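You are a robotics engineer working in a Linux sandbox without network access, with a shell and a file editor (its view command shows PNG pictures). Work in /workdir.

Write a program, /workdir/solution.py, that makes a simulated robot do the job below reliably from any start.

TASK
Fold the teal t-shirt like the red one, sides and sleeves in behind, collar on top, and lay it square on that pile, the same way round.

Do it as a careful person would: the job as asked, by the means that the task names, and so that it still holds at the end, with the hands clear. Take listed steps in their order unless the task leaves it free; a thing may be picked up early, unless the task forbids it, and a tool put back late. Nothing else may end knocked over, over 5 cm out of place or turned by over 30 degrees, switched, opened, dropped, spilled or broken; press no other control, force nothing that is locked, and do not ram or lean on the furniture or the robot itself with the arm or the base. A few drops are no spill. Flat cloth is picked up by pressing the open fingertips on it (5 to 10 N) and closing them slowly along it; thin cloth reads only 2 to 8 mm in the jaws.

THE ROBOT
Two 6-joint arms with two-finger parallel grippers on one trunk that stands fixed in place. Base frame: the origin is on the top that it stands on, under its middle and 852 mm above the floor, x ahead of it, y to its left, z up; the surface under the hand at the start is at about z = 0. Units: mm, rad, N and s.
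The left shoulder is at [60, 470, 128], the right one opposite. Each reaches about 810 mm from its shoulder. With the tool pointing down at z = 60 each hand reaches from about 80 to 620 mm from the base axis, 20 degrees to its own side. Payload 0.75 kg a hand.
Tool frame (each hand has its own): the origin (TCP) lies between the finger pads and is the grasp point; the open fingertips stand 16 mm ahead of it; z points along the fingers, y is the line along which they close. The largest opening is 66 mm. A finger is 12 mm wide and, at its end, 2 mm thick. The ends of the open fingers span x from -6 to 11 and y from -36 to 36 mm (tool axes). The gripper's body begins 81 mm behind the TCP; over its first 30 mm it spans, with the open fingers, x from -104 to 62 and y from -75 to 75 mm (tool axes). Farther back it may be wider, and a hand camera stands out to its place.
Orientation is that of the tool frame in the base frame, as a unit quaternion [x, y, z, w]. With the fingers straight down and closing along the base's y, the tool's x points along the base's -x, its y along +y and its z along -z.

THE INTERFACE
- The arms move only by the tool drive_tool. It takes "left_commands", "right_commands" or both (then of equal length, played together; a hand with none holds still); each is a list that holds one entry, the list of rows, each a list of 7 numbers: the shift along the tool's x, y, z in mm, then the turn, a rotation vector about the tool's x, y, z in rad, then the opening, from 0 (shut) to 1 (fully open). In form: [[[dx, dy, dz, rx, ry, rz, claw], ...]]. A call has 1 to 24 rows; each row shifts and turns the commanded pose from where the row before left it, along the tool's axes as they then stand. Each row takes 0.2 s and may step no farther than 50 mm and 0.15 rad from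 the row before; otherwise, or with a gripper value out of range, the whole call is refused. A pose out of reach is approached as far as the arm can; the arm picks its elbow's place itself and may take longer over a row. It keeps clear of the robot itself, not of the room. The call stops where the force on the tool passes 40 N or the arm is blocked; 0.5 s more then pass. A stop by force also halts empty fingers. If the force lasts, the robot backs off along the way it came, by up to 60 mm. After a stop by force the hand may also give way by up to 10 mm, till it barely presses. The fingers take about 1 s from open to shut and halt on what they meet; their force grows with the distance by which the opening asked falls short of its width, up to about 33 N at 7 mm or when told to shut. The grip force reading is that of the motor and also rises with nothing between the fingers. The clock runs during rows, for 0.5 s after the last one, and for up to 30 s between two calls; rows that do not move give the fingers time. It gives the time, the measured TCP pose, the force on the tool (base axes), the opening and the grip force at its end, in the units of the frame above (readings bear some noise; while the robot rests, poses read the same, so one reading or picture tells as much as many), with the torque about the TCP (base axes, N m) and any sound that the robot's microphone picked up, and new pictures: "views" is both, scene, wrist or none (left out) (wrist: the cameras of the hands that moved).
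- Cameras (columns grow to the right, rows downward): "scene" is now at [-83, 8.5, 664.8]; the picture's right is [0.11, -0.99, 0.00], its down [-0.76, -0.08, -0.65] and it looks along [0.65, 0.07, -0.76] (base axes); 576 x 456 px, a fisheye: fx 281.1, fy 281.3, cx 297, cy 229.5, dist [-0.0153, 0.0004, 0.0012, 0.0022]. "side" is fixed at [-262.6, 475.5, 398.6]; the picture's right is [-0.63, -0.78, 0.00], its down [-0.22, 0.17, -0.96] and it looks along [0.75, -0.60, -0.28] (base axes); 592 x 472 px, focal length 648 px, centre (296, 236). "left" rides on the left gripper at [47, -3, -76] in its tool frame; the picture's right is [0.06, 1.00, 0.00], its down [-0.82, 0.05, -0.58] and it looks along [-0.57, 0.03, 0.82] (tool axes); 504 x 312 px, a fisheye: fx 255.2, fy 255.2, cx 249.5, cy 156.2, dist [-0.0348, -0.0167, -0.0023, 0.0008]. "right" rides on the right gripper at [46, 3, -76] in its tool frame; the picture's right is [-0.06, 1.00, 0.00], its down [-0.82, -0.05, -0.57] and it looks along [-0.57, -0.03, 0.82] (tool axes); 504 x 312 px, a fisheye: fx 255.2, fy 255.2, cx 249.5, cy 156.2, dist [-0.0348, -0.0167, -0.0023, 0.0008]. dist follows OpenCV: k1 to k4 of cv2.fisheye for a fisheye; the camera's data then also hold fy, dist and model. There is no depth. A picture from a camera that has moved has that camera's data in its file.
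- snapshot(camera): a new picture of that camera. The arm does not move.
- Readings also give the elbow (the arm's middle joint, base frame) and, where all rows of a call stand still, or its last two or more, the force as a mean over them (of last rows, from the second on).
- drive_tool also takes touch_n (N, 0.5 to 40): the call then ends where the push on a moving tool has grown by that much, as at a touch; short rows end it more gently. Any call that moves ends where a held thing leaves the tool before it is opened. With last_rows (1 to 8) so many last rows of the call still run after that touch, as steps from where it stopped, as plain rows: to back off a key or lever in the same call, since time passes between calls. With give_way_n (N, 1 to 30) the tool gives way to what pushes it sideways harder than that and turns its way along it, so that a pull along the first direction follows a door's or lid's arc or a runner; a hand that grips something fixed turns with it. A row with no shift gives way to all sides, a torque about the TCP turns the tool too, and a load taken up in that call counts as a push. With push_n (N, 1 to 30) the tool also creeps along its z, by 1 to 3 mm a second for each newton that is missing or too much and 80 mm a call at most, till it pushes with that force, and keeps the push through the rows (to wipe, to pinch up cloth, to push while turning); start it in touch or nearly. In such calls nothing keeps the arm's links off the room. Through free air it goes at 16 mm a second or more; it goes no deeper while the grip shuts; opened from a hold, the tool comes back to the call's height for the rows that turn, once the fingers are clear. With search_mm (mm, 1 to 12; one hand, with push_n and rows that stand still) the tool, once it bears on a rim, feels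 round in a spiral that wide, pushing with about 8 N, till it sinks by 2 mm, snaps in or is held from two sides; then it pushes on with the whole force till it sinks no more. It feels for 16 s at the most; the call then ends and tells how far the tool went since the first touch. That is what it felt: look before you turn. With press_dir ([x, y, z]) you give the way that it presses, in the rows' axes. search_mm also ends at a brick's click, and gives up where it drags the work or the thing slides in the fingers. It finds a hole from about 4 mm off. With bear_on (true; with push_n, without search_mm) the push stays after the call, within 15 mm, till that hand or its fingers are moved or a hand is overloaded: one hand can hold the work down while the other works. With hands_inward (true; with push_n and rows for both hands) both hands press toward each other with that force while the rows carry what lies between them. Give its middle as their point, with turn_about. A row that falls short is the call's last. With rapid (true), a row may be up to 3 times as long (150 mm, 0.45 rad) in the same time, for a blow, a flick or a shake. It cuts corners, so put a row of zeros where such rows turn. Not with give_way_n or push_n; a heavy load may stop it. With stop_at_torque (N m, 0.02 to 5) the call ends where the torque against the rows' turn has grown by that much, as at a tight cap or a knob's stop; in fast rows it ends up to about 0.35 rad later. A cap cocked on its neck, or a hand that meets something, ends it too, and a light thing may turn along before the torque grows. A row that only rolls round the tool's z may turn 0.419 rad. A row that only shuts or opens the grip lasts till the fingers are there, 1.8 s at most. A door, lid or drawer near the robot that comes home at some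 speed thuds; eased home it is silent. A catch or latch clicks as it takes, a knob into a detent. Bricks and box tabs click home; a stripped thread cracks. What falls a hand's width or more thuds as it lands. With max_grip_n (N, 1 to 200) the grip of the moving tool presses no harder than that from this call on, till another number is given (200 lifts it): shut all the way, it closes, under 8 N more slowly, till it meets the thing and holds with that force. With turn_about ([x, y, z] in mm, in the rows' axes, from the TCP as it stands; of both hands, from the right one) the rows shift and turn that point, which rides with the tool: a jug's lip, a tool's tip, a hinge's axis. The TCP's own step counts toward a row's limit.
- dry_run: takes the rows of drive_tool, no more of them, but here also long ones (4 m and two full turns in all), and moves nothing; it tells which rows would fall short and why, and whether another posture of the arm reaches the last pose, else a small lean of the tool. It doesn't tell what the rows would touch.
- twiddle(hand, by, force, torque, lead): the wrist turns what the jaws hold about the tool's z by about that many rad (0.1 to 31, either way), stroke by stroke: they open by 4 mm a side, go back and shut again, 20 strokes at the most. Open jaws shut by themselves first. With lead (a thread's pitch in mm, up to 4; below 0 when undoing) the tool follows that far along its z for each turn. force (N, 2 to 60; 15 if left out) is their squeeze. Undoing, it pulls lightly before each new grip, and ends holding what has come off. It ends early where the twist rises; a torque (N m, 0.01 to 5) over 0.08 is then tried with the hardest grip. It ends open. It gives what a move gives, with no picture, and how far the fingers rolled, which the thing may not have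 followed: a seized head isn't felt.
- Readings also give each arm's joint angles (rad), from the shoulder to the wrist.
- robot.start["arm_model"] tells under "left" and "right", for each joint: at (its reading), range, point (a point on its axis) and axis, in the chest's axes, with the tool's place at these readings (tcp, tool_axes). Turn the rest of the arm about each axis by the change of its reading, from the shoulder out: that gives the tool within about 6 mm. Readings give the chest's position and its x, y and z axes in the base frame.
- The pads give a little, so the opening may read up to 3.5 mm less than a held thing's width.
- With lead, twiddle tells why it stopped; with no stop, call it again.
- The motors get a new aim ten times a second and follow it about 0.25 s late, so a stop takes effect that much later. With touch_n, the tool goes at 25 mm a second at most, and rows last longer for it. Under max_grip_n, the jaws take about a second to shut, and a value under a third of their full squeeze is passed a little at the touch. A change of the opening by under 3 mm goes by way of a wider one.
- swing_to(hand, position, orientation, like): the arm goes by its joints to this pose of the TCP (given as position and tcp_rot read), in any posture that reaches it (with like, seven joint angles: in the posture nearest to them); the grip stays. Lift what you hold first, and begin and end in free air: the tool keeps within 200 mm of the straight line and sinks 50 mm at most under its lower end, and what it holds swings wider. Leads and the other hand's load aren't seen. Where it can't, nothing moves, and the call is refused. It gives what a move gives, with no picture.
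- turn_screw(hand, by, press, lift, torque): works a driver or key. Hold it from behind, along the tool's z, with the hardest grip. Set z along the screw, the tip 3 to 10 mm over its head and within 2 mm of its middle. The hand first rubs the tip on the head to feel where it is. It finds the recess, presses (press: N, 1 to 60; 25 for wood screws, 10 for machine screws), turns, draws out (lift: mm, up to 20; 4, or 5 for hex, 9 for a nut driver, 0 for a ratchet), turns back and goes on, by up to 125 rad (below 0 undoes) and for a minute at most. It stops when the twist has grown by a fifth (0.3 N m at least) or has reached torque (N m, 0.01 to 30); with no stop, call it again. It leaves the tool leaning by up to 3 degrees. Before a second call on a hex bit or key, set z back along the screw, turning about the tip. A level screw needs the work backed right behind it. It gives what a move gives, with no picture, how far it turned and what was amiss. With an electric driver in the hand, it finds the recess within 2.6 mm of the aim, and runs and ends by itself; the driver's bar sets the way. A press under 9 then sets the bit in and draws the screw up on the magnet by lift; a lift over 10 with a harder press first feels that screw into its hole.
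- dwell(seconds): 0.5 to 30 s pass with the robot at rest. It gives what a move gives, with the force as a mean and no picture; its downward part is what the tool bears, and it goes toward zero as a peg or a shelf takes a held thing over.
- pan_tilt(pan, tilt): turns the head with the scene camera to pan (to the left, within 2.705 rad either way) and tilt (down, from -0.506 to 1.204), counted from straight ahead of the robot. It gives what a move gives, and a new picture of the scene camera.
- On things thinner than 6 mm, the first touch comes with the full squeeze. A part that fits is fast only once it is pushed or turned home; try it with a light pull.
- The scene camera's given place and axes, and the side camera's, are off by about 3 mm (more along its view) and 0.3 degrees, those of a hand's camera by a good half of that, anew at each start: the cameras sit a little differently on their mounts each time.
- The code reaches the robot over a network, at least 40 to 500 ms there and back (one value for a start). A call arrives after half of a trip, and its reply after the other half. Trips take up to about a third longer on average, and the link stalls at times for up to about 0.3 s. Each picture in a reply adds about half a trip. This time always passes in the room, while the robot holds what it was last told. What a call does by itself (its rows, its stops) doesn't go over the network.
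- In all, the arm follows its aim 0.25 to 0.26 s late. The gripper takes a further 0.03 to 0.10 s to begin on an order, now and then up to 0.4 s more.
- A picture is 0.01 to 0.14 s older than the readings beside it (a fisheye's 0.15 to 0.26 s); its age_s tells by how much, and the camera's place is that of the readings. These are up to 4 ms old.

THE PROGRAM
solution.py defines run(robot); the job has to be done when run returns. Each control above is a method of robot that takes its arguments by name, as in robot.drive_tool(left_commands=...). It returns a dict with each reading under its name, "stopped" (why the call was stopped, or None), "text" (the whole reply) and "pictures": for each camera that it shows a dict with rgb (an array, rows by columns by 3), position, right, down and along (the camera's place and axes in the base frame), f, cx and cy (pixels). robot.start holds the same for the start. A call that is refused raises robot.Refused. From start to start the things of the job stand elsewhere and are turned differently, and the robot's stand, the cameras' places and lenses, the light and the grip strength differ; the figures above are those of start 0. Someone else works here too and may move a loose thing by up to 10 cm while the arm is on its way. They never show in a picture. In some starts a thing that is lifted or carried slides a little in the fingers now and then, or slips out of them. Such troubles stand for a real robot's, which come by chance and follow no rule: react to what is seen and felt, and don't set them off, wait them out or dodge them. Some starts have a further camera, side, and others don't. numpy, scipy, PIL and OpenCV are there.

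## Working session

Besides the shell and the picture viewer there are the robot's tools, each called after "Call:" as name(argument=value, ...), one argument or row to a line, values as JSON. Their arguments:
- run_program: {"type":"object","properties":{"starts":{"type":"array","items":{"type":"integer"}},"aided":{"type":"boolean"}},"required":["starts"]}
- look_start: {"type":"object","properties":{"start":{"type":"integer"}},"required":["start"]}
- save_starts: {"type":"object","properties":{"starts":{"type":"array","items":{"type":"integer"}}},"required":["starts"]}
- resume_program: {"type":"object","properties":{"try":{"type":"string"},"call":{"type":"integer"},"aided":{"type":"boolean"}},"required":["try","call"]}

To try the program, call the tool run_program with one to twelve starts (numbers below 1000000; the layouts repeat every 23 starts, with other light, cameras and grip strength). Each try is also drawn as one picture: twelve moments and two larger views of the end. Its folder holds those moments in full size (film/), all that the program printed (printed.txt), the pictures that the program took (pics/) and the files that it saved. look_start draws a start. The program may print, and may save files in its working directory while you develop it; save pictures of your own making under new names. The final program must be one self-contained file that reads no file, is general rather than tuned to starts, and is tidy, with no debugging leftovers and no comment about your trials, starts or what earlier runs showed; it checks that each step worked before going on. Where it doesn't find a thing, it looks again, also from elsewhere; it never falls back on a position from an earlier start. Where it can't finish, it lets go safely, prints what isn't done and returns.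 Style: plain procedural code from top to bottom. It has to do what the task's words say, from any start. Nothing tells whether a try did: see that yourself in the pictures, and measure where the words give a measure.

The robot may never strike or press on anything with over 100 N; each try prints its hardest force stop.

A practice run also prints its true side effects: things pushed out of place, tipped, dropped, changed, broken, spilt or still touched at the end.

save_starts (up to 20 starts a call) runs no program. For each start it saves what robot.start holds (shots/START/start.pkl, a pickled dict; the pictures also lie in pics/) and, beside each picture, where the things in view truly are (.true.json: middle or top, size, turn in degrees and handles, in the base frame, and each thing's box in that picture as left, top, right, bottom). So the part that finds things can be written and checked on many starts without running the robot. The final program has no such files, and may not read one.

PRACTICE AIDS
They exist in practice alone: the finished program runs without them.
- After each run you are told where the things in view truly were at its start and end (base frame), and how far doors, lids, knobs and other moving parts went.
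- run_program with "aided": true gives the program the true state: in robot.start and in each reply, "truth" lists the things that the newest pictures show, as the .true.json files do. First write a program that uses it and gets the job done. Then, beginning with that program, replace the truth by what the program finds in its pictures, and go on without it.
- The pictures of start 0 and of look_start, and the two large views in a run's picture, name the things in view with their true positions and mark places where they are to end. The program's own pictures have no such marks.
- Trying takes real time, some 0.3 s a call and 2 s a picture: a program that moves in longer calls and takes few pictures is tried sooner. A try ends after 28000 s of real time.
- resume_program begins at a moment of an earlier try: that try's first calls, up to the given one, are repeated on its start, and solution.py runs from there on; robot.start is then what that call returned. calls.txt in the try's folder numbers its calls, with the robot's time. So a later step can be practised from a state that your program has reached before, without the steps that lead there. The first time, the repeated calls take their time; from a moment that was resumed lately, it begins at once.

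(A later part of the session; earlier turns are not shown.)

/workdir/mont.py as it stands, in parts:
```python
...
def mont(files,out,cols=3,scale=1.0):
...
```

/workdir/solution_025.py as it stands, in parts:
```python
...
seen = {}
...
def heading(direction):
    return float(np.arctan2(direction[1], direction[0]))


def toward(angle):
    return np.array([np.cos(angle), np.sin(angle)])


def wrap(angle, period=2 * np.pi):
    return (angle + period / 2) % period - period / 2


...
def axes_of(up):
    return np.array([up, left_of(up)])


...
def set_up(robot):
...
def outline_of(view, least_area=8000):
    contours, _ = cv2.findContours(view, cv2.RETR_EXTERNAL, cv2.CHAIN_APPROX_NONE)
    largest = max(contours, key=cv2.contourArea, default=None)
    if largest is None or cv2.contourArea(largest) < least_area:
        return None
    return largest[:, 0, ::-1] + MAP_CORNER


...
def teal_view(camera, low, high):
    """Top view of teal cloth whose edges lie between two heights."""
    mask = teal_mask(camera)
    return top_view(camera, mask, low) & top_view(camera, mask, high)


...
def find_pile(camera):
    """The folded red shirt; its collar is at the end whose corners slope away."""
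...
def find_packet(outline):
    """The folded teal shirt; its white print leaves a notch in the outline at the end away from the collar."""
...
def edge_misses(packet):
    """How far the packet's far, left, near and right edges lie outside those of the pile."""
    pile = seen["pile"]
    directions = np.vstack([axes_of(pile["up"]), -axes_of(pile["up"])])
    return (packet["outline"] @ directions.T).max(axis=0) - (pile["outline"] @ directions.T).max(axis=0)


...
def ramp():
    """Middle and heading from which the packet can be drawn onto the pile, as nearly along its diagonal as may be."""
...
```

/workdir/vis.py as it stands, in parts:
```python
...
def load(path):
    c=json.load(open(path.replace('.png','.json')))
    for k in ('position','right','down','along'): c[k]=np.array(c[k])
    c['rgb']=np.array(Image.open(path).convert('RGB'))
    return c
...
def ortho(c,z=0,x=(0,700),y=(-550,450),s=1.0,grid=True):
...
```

View /workdir/m1.png

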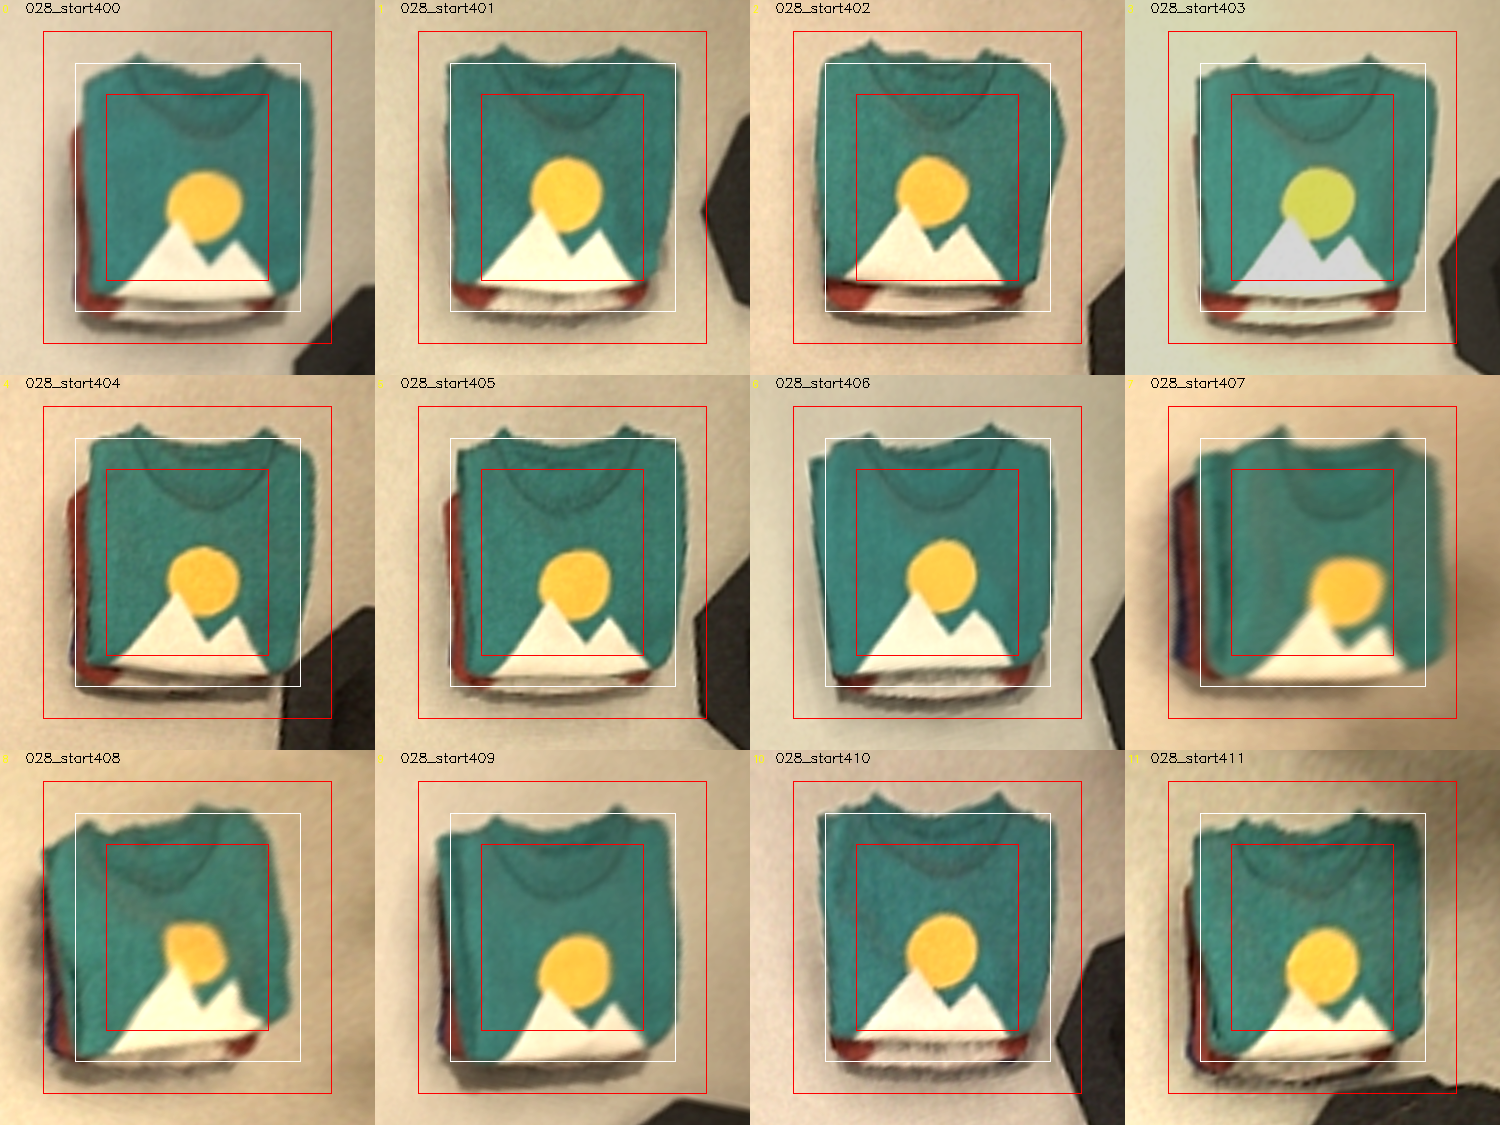

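View /workdir/runs/028_start408/film.png

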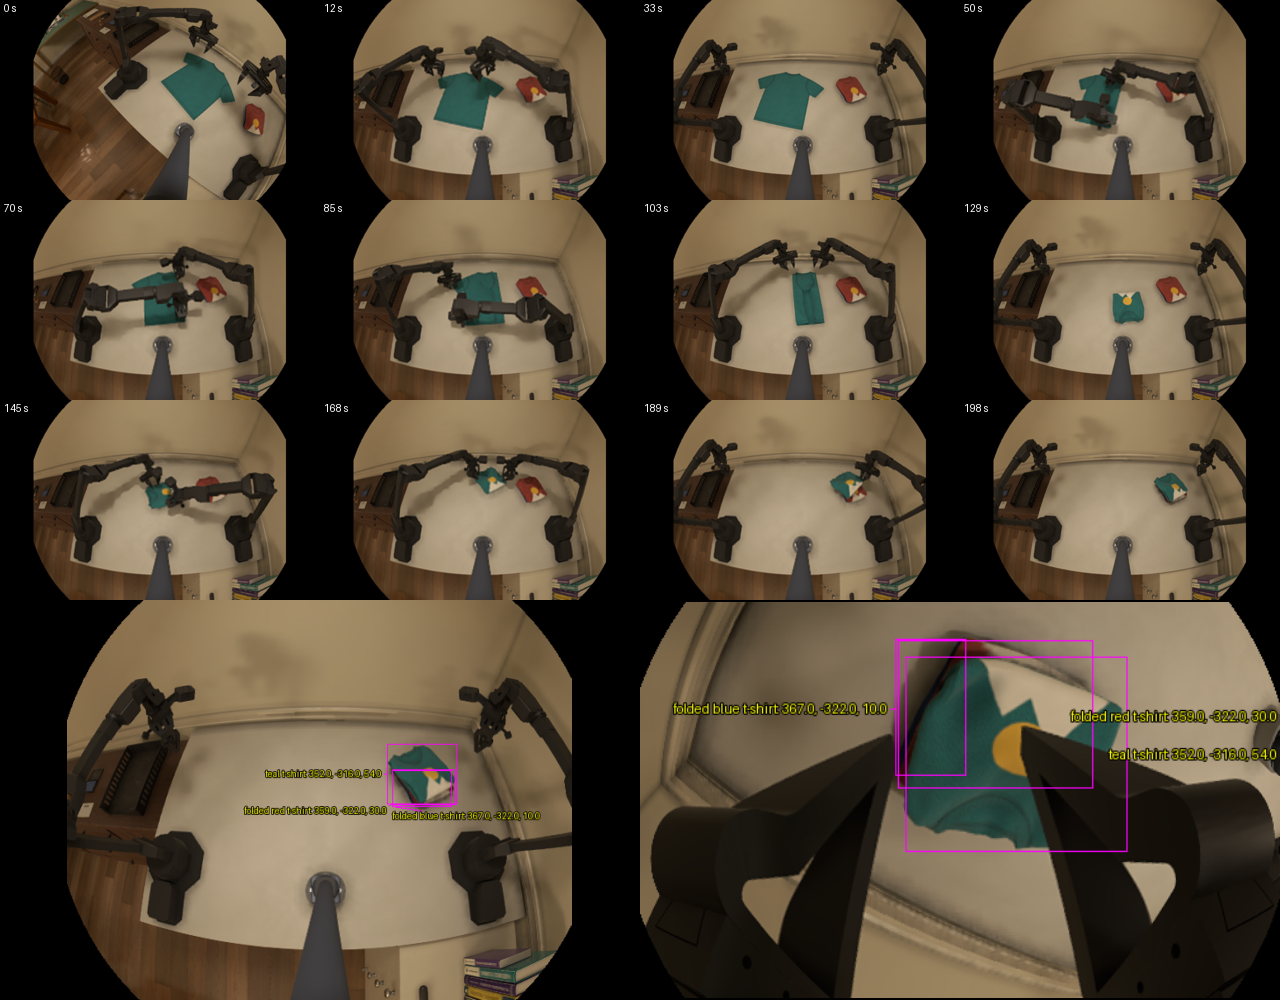

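```bash
cd /workdir && ls runs/028_start408/pics | grep scene | grep png; tail -25 runs/028_start408/calls.txt | cut -c1-200; ls *.py *.sh; cat final.sh; cat vis.py | head -40; cat mont.py
```

```text
000_scene.png
001_scene.png
002_scene.png
010_scene.png
011_scene.png
012_scene.png
023_scene.png
025_scene.png
031_scene.png
032_scene.png
043_scene.png
044_scene.png
057_scene.png
058_scene.png
060_scene.png
068_scene.png
070_scene.png
079_scene.png
080_scene.png
091_scene.png
092_scene.png
56 145.5 s drive_tool
57 147.1 s drive_tool
58 151.3 s drive_tool
59 154.2 s drive_tool
60 157.0 s drive_tool
61 158.4 s drive_tool
62 160.0 s drive_tool
63 160.9 s drive_tool
64 161.9 s drive_tool
65 162.9 s drive_tool
66 168.5 s drive_tool
67 169.3 s drive_tool
68 172.8 s drive_tool
69 175.3 s drive_tool
70 176.6 s drive_tool
71 178.2 s drive_tool
72 179.2 s drive_tool
73 180.1 s drive_tool
74 182.5 s drive_tool
75 183.5 s drive_tool
76 188.9 s drive_tool
77 190.7 s drive_tool
78 193.1 s drive_tool
79 196.6 s drive_tool
80 197.7 s drive_tool
an1.py
an10.py
an11.py
an12.py
an13.py
an2.py
an3.py
an4.py
an5.py
an6.py
an7.py
an8.py
an9.py
base.py
base_015.py
base_016.py
build.sh
cal.py
cal2.py
core.py
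core_v1.py
dev.py
e1.py
e10.py
e2.py
e3.py
e4.py
e5.py
e6.py
e7.py
e8.py
e9.py
fake.py
fake2.py
final.sh
judge.py
kin.py
lib.py
lib0.py
mont.py
scenes.py
show.sh
sides.py
solution.py
solution_016.py
solution_025.py
st1.py
stages.py
tail.py
task.py
task_013.py
task_015.py
task_016.py
tp.py
vis.py
vw.py
widths.py
#!/bin/bash
cd /workdir; cat base.py task.py | grep -v '# DEV$' > solution.py
grep -n 'V\[\|dev_' solution.py; python3 -m pyflakes solution.py 2>/dev/null; awk 'length>120{print "long",FNR}' solution.py; wc solution.py
for n in "$@"; do python3 fake2.py $n 2>&1 | tail -4 | tr '\n' ' '; done
import numpy as np, cv2, json, pickle
from PIL import Image
def load(path):
    c=json.load(open(path.replace('.png','.json')))
    for k in ('position','right','down','along'): c[k]=np.array(c[k])
    c['rgb']=np.array(Image.open(path).convert('RGB'))
    return c
def project(c,P):
    d=np.asarray(P,float)-c['position']
    x,y,z=d@c['right'],d@c['down'],d@c['along']
    if c.get('model')=='fisheye':
        r=np.hypot(x,y)+1e-9; t=np.arctan2(r,z); k=c['dist']
        td=t*(1+k[0]*t**2+k[1]*t**4+k[2]*t**6+k[3]*t**8)
        return np.stack([c['cx']+c['f']*td*x/r,c['cy']+c['fy']*td*y/r],-1)
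    return np.stack([c['cx']+c['f']*x/z,c['cy']+c['f']*y/z],-1)
def ortho(c,z=0,x=(0,700),y=(-550,450),s=1.0,grid=True):
    X,Y=np.meshgrid(np.arange(x[1],x[0],-1/s),np.arange(y[1],y[0],-1/s),indexing='ij')
    uv=project(c,np.stack([X,Y,np.full_like(X,z)],-1)).astype(np.float32)
    im=cv2.remap(c['rgb'],uv[...,0],uv[...,1],cv2.INTER_CUBIC)
    if grid:
        o=im.copy()
        for gx in range(-1000,1000,50):
            cv2.line(o,(0,int((x[1]-gx)*s)),(im.shape[1],int((x[1]-gx)*s)),(255,255,255),1)
            cv2.line(o,(int((y[1]-gx)*s),0),(int((y[1]-gx)*s),im.shape[0]),(255,255,255),1)
        im=cv2.addWeighted(im,.85,o,.15,0)
        for gx in range(-1000,1000,100):
            cv2.putText(im,str(gx),(0,int((x[1]-gx)*s)),0,.4,(255,255,0))
            cv2.putText(im,str(gx),(int((y[1]-gx)*s),12),0,.4,(255,255,0))
    return im
def rays(c,uv):
    uv=np.asarray(uv,float)
    x=(uv[...,0]-c['cx'])/c['f'];y=(uv[...,1]-c['cy'])/c.get('fy',c['f'])
    if c.get('model')=='fisheye':
        td=np.hypot(x,y)+1e-9;t=td.copy();k=c['dist']
        for _ in range(12): t=td/(1+k[0]*t**2+k[1]*t**4+k[2]*t**6+k[3]*t**8)
        x,y,z=x/td*np.sin(t),y/td*np.sin(t),np.cos(t)
    else: z=np.ones_like(x)
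    return x[...,None]*c['right']+y[...,None]*c['down']+z[...,None]*c['along']
import sys,numpy as np
from PIL import Image, ImageDraw
def mont(files,out,cols=3,scale=1.0):
    ims=[Image.open(f).convert('RGB') if isinstance(f,str) else Image.fromarray(f) for f in files]
    w=max(i.width for i in ims);h=max(i.height for i in ims)
    rows=(len(ims)+cols-1)//cols
    M=Image.new('RGB',(w*cols,h*rows))
    for k,i in enumerate(ims):
        M.paste(i,((k%cols)*w,(k//cols)*h))
        ImageDraw.Draw(M).text(((k%cols)*w+3,(k//cols)*h+3),files[k][-40:] if isinstance(files[k],str) else str(k),fill=(255,255,0))
    if scale!=1: M=M.resize((int(M.width*scale),int(M.height*scale)),Image.LANCZOS)
    M.save(out)
if __name__=='__main__':
    mont(sys.argv[4:],sys.argv[1],int(sys.argv[2]),float(sys.argv[3]))
```

```bash
cd /workdir && cat > an14.py <<'E'
import sys,glob,numpy as np,cv2
from vis import load,ortho
from mont import mont
import solution_025 as S
ims=[]
d='runs/028_start408'
for n,z in (('043',6),('057',20),('068',20),('079',20),('092',56)):
    c=load(f'{d}/pics/{n}_scene.png')
    im=ortho(c,z,(80,640),(-480,180),0.85)
    ims.append(np.clip(im*1.5,0,255).astype(np.uint8))
    if n in('057','068','079'):
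        o=S.outline_of(S.teal_view(c,8,23));p=S.find_packet(o);pile=S.find_pile(c);S.seen['pile']=pile
        r=S.ramp()
        print(n,p['middle'].round(),round(np.degrees(S.heading(p['up'])),1),round(p['width']),round(p['length']),'pile',pile['middle'].round(),round(np.degrees(S.heading(pile['up'])),1),round(pile['width']),round(pile['length']),'ramp',r[0].round(),round(np.degrees(r[1])))
    if n=='092':
        p=S.find_packet(S.outline_of(S.teal_view(c,49,66)));print(p['middle'].round(),round(np.degrees(S.heading(p['up'])),1),round(p['width']),round(p['length']),S.edge_misses(p).round())
mont(ims,'m2.png',3)
E
python3 an14.py; python3 judge.py 025 026 028 | cut -c1-120
```

```text
025_start276 edges far,left,near,right [-10   2 -11  -3] size 177 x 179 turn 1
025_start277 edges far,left,near,right [ -2 -15  -7  15] size 190 x 180 turn 1
025_start278 edges far,left,near,right [-5 -1 -6  2] size 179 x 184 turn 5
025_start279 edges far,left,near,right [  4   9 -23   3] size 176 x 191 turn 2
025_start280 edges far,left,near,right [-5 -1 -3 10] size 181 x 184 turn 5
025_start281 edges far,left,near,right [ -3   1 -14   6] size 181 x 186 turn 1
025_start282 edges far,left,near,right [  0   4 -13 -10] size 182 x 173 turn 2
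025_start283 edges far,left,near,right [ -1  19  -7 -16] size 178 x 175 turn 9
025_start284 edges far,left,near,right [  7 -10 -19   8] size 179 x 177 turn -4
025_start285 edges far,left,near,right [ 10  -8 -25   9] size 177 x 183 turn -3
025_start286 edges far,left,near,right [ -3  -1 -17   9] size 179 x 188 turn 0
025_start287 edges far,left,near,right [ -8   3 -14   1] size 177 x 184 turn 0
026_start288 edges far,left,near,right [  8 -10 -19  15] size 184 x 185 turn -4
026_start289 edges far,left,near,right [ -2   4 -14   4] size 176 x 190 turn -4
026_start290 edges far,left,near,right [ -3   4 -19 -12] size 175 x 172 turn 1
026_start291 edges far,left,near,right [ -6  13 -16  -6] size 175 x 186 turn 2
026_start292 edges far,left,near,right [  0  10 -21 -11] size 176 x 178 turn 1
026_start293 edges far,left,near,right [-7  8 -8 -4] size 181 x 184 turn 6
026_start294 edges far,left,near,right [  3  -9 -23   5] size 179 x 176 turn 1
026_start295 edges far,left,near,right [  2   8 -25   2] size 174 x 189 turn -3
026_start296 edges far,left,near,right [  1   1 -21   7] size 176 x 187 turn 4
026_start297 edges far,left,near,right [  7  -3 -23   4] size 182 x 180 turn 0
026_start298 edges far,left,near,right [-11  -6  -3   0] size 182 x 172 turn 2
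026_start306 edges far,left,near,right [ 13  -7 -27  10] size 178 x 178 turn -4
028_start400 edges far,left,near,right [ -2  -8 -18   5] size 178 x 177 turn 0
028_start401 edges far,left,near,right [  5   2 -27  -1] size 177 x 182 turn 1
028_start402 edges far,left,near,right [  6   7 -24   6] size 173 x 193 turn -3
028_start403 edges far,left,near,right [ -4   2 -19   3] size 174 x 185 turn 1
028_start404 edges far,left,near,right [  0 -12 -16   5] size 179 x 173 turn -2
028_start405 edges far,left,near,right [  0  -7 -12   4] size 184 x 175 turn 3
028_start406 edges far,left,near,right [  0  11 -14   0] size 178 x 190 turn 3
028_start407 edges far,left,near,right [  0  -1 -11   6] size 185 x 177 turn 4
028_start408 edges far,left,near,right [ -4  21  -7 -17] size 173 x 171 turn 11
028_start409 edges far,left,near,right [-6  7 -1 -4] size 184 x 176 turn 6
028_start410 edges far,left,near,right [  6   4 -24   1] size 179 x 185 turn 1
028_start411 edges far,left,near,right [-10   4 -11  -7] size 169 x 176 turn 6
{'name': 'folded red t-shirt', 'centre': [272.0, -400.0, 30.0], 'size': [180.0, 199.0, 20.0], 'yaw': -101.0, 'tilt': 0, Traceback (most recent call last):
  File "/workdir/an14.py", line 13, in <module>
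    r=S.ramp()
  File "/workdir/solution_025.py", line 799, in ramp
    if max(distance_from(hand, middle) for hand in HANDS) < 665 and 250 < middle[0] < 460:
       ~~~^^^^^^^^^^^^^^^^^^^^^^^^^^^^^^^^^^^^^^^^^^^^^^^
  File "/workdir/solution_025.py", line 799, in <genexpr>
    if max(distance_from(hand, middle) for hand in HANDS) < 665 and 250 < middle[0] < 460:
           ~~~~~~~~~~~~~^^^^^^^^^^^^^^
  File "/workdir/solution_025.py", line 171, in distance_from
    return np.linalg.norm(place - (arms[hand]["shoulder"] + arms[hand]["offsets"][6:])[:2])
                                   ~~~~^^^^^^
KeyError: 'left'
```

View /workdir/m2.png

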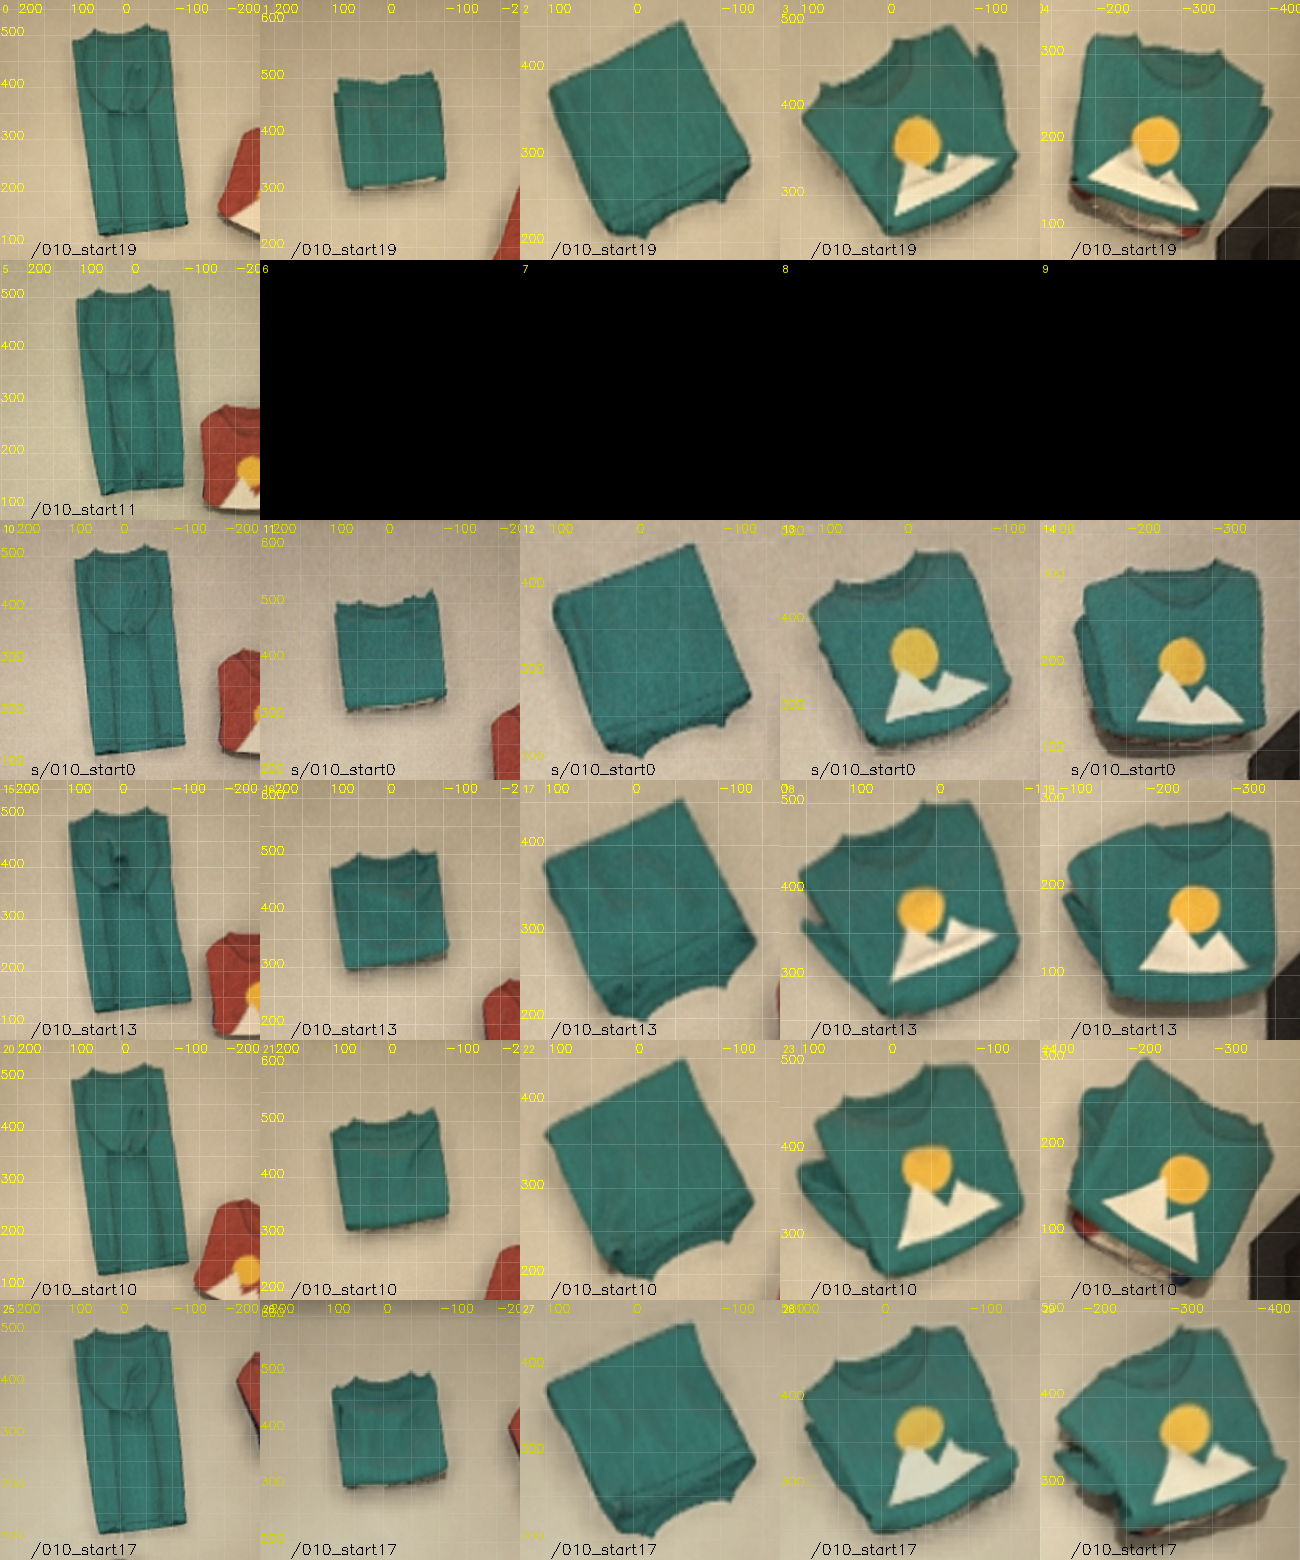

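```bash
cd /workdir && cat > an15.py <<'E'
import sys,glob,json,pickle,numpy as np,cv2
from vis import load,ortho
from mont import mont
import solution_025 as S
class R: pass
rows=[]
for r in sys.argv[1:]:
  for d in sorted(glob.glob(f'runs/{r}_*')):
    n=int(d.split('start')[1])
    rb=R();rb.start=pickle.load(open(f'shots/{n%23}/start.pkl','rb'));S.set_up(rb)
    T=json.load(open(f'shots/{n%23}/pics/000_scene.true.json'));T=T if isinstance(T,list) else T['things']
    Rd=[t for t in T if 'red' in t['name']][0];u=S.toward(np.radians(Rd['yaw']+90));c0=np.array(Rd['centre'][:2])
    fs=sorted(glob.glob(d+'/pics/*_scene.png'))
    if n==289: continue
    c=load(fs[-4]);p=S.find_packet(S.outline_of(S.teal_view(c,8,23)));pile=S.find_pile(c);S.seen['pile']=pile
    g,a=S.ramp();bend=(a-S.heading(pile['up']))/1.6
    c2=load(fs[-1]);o=S.outline_of(S.teal_view(c2,49,66));q=S.find_packet(o)
    L=(o-c0)@S.axes_of(u).T
    (cx,cy),(w,h),ang=cv2.minAreaRect(L.astype(np.float32))
    if abs(ang)>45: ang-=90*np.sign(ang)
    dg=lambda a:round(float(np.degrees(S.wrap(a))),1)
    off=(q['middle']-c0)@S.axes_of(u).T
    rows.append([n,n%23,*c0,Rd['yaw']+90,dg(S.heading(pile['up'])-S.heading(u)),dg(bend),dg(S.heading(p['up'])-a),*((p['middle']-g)@S.axes_of(u).T).round(),dg(S.heading(q['up'])-S.heading(u)),round(ang),*off.round(),round(p['width']),round(p['length']),round(q['width']),round(q['length'])])
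print('n lay px py pyaw pile_err bend start_err  sx sy | final_turn rect  offs | w l  w l')
for r in sorted(rows,key=lambda r:(r[6],r[4])): print(' '.join(f'{v:6g}' for v in r))
pickle.dump(rows,open('tow_rows.pkl','wb'))
E
python3 an15.py 025 026 028
sed -i 's/^ims=\[\]/ims=[]\nimport pickle\nclass R: pass\nrb=R();rb.start=pickle.load(open("shots\/17\/start.pkl","rb"));S.set_up(rb)/' an14.py && python3 an14.py
```

```text
n lay px py pyaw pile_err bend start_err  sx sy | final_turn rect  offs | w l  w l
   288     12    159   -245    -10    1.3      0    2.1    -14      3     -4     -4     17    -10    179    178    180    183
   403     12    159   -245    -10    1.8      0     -2    -11      7      0      1      9      1    178    174    179    174
   297     21    118   -238     -9    0.9      0   -0.2    -11     -0   -1.5      0     14     -2    176    179    176    182
   290     14    135   -236     -3    1.5      0   -0.9     -5     -2    0.8      1      8      8    172    179    170    175
   405     14    135   -236     -3    1.5      0    4.7     -6      6    1.1      3      8     -6    171    186    172    183
   276      0    209   -267     -1    1.9      0    0.6    -13      2    0.7      1      2      4    171    174    175    175
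   287     11    186   -215     -1    1.3      0   -2.2      1      4   -0.5      1      3      2    176    181    178    177
   402     11    186   -215     -1    1.9      0   -1.2    -11      6   -3.3     -3     15      3    183    176    186    174
   277      1    156   -251      4    1.2      0   -2.9     -4     -1   -0.7      1      3    -14    175    187    173    189
   404     13    169   -253      4    1.2      0   -0.9    -11     -2   -2.5     -2      9     -7    176    186    171    180
   284      8    158   -220      7    1.4      0   -0.1    -11     -1   -3.9     -4     14     -8    173    186    175    180
   294     18    256   -281     10    1.5      0   -2.8     -7      3    0.5      1     14     -6    167    176    173    178
   409     18    256   -281     10    1.6      0   -4.1     -1      1    6.8      6      1      2    167    183    173    183
   298     22    253   -286     30    1.3      0    0.2     -1      6    1.9      2     -4     -4    174    187    171    183
   281      5    275   -298     34    1.4      0   -1.1     -2      6    2.5      1      6     -5    176    186    180    182
   282      6    260   -328     36    1.6      0    0.5     -0      4    2.2      2      7      5    168    188    170    182
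   292     16    372   -355     36    1.4      0   -1.8     -9      6    1.7      1     10      9    173    180    174    177
   407     16    372   -355     36    1.8      0   -1.6     -4      7    4.3      4      9     -4    175    190    177    186
   285      9    229   -262     -3    0.8    2.9    2.8      1    -10   -2.6     -3     18     -8    175    184    177    177
   400      9    229   -262     -3    1.1    2.9    0.9    -10      2   -0.1      0      8     -6    174    176    173    178
   291     15    195   -242    -16    1.4    5.7    1.6     -6     -0    1.5      2      6      9    175    182    180    176
   406     15    195   -242    -16    1.6    5.7    1.3    -17      0    3.1      3      8      4    183    176    185    179
   293     17    359   -322     19    2.4    5.7   -2.1    -11      7    4.5      6      5      3    167    184    177    180
   408     17    359   -322     19    3.1    5.7    1.7    -18      6   11.4     11      7     18    166    174    171    173
   280      4    352   -395     36    2.5    5.7   -1.3     -2      4    6.1      5      2     -8    176    185    181    181
   286     10    151   -238    -21    0.6    8.6    2.3     -7      3   -0.3      0      7     -4    177    188    181    181
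   401     10    151   -238    -21    0.9    8.6    3.3     -9     -4   -0.4      0     17      3    173    177    177    177
   283      7    290   -359     12    2.8    8.6   -0.6     -7      5    8.4      9      6     16    167    183    173    177
   306      7    290   -359     12    2.5    8.6    2.9    -12     14   -4.4     -4     20     -6    169    188    174    178
   278      2    270   -354      8    1.8   11.5    0.7     -7      5    1.9      5      3     -0    169    188    175    181
   295     19    204   -285    -22    0.9   20.1    6.2    -23      5   -0.9     -3     15      2    174    178    181    174
   410     19    204   -285    -22    1.1   22.9   -5.8      4     -3    0.9      1     16      1    173    183    180    180
   279      3    286   -288    -23    1.2   34.4   -0.4    -11      1      3      2     14     -1    171    183    182    179
   296     20    272   -400    -11    1.8   40.1   -1.2     -3      4    2.9      4     13     -3    184    190    183    176
   411     20    272   -400    -11    2.4   40.1   -4.8      9      3      5      6      2      4    174    184    172    169
057 [227. -25.] -175.0 175 189 pile [ 361. -312.] 22.0 170 180 ramp [455. -37.] 31
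068 [321.  17.] 101.9 172 185 pile [ 361. -312.] 22.1 170 180 ramp [455. -37.] 31
079 [435. -38.] 32.9 166 174 pile [ 361. -312.] 22.1 170 180 ramp [455. -37.] 31
[ 360. -302.] 30.4 171 173 [ 0. 12.  4. -8.]
```

View /workdir/m2.png

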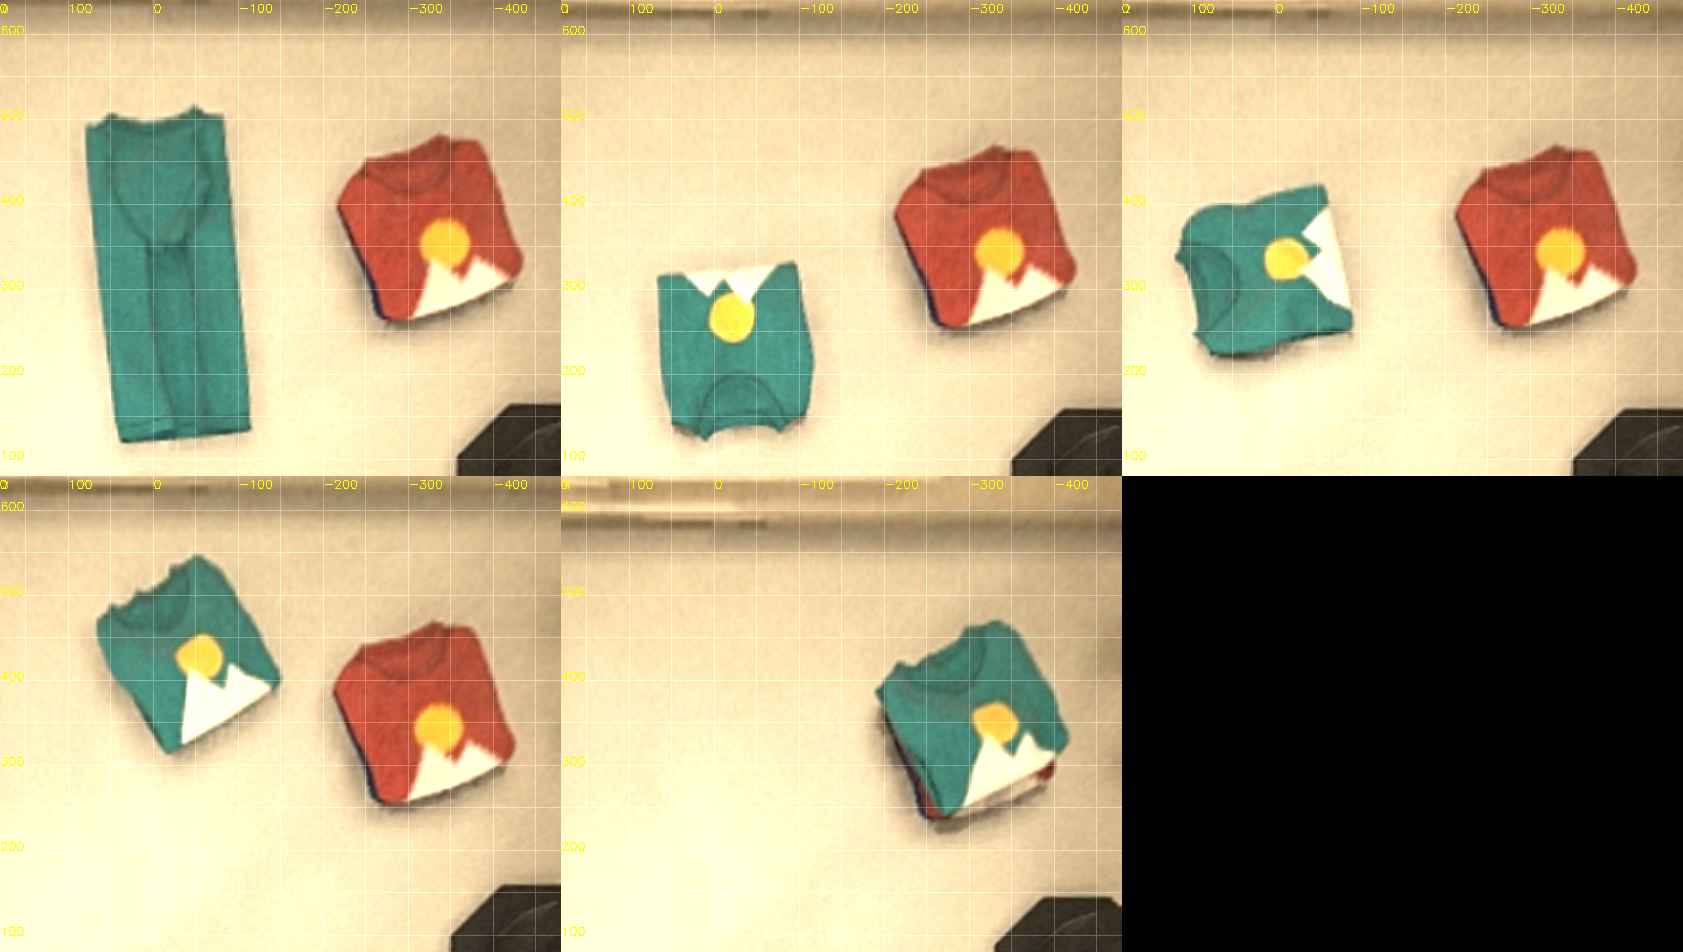

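```bash
cd /workdir && python3 - <<'E'
import glob,numpy as np,cv2
from PIL import Image
from mont import mont
ims=[]
for d in sorted(glob.glob('runs/028_*')):
    im=np.array(Image.open(d+'/film.png').convert('RGB'));h,w=im.shape[:2]
    im=im[int(h*.6):,w//2:].astype(float);im=np.clip(im*200/np.percentile(im[...,1],95),0,255).astype(np.uint8).copy()
    cv2.putText(im,d[5:],(30,20),0,.6,(255,255,255),2);ims.append(im)
mont(ims,'m3.png',3,0.9)
E
cat runs/028_*/printed.txt | sort | uniq -c; cmp solution.py runs/028_start411/solution.py && echo "solution.py is the file that ran"; grep -n 'open(\|import \|truth' solution.py
```

```text
     12 Done: the teal shirt lies folded on the pile.
solution.py is the file that ran
7:import cv2
8:import numpy as np
9:from scipy.interpolate import CubicHermiteSpline
10:from scipy.optimize import least_squares
11:from scipy.spatial import cKDTree
12:from scipy.spatial.transform import Rotation
```

View /workdir/m3.png

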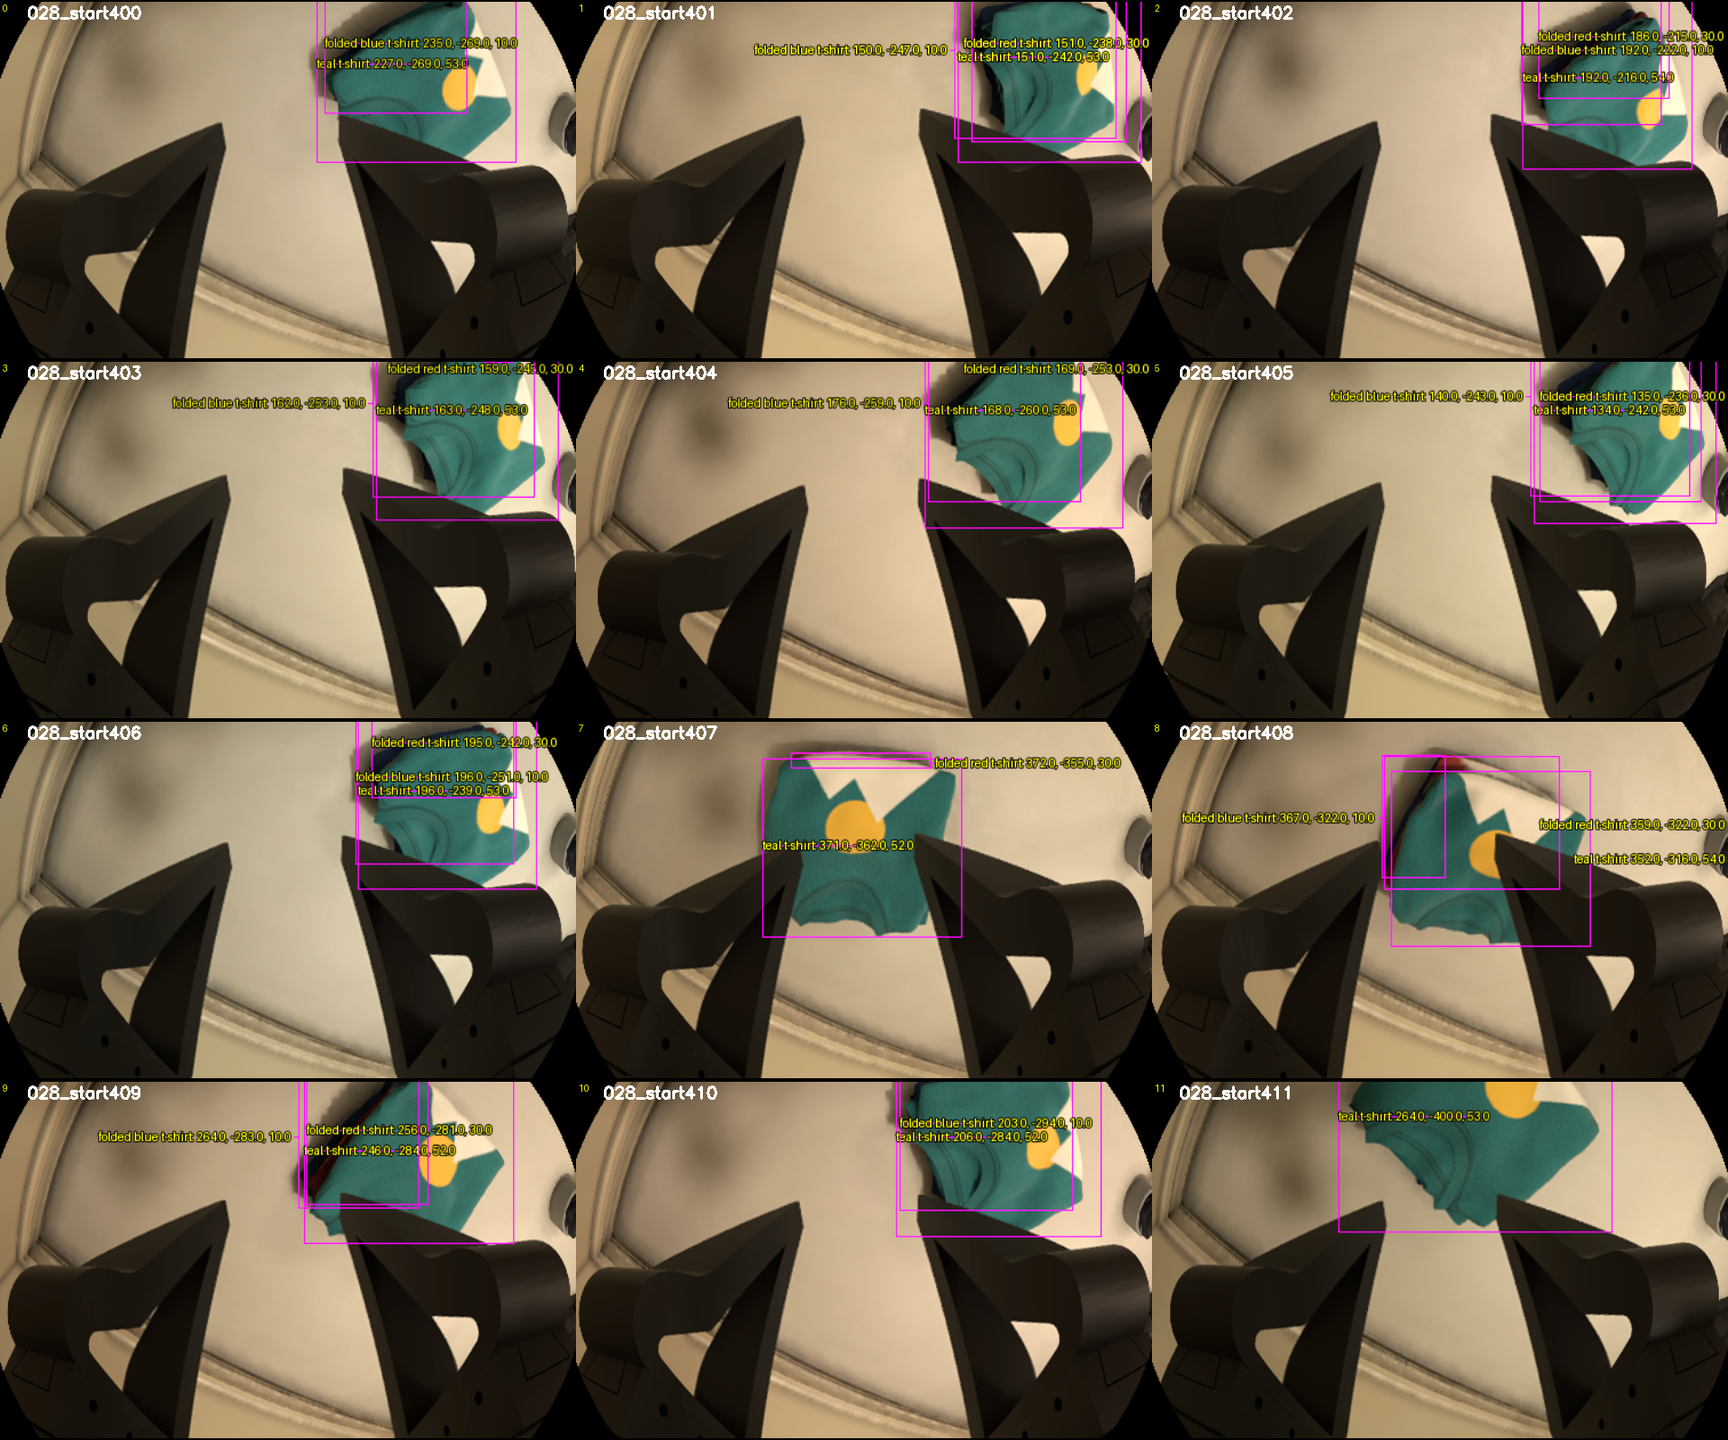

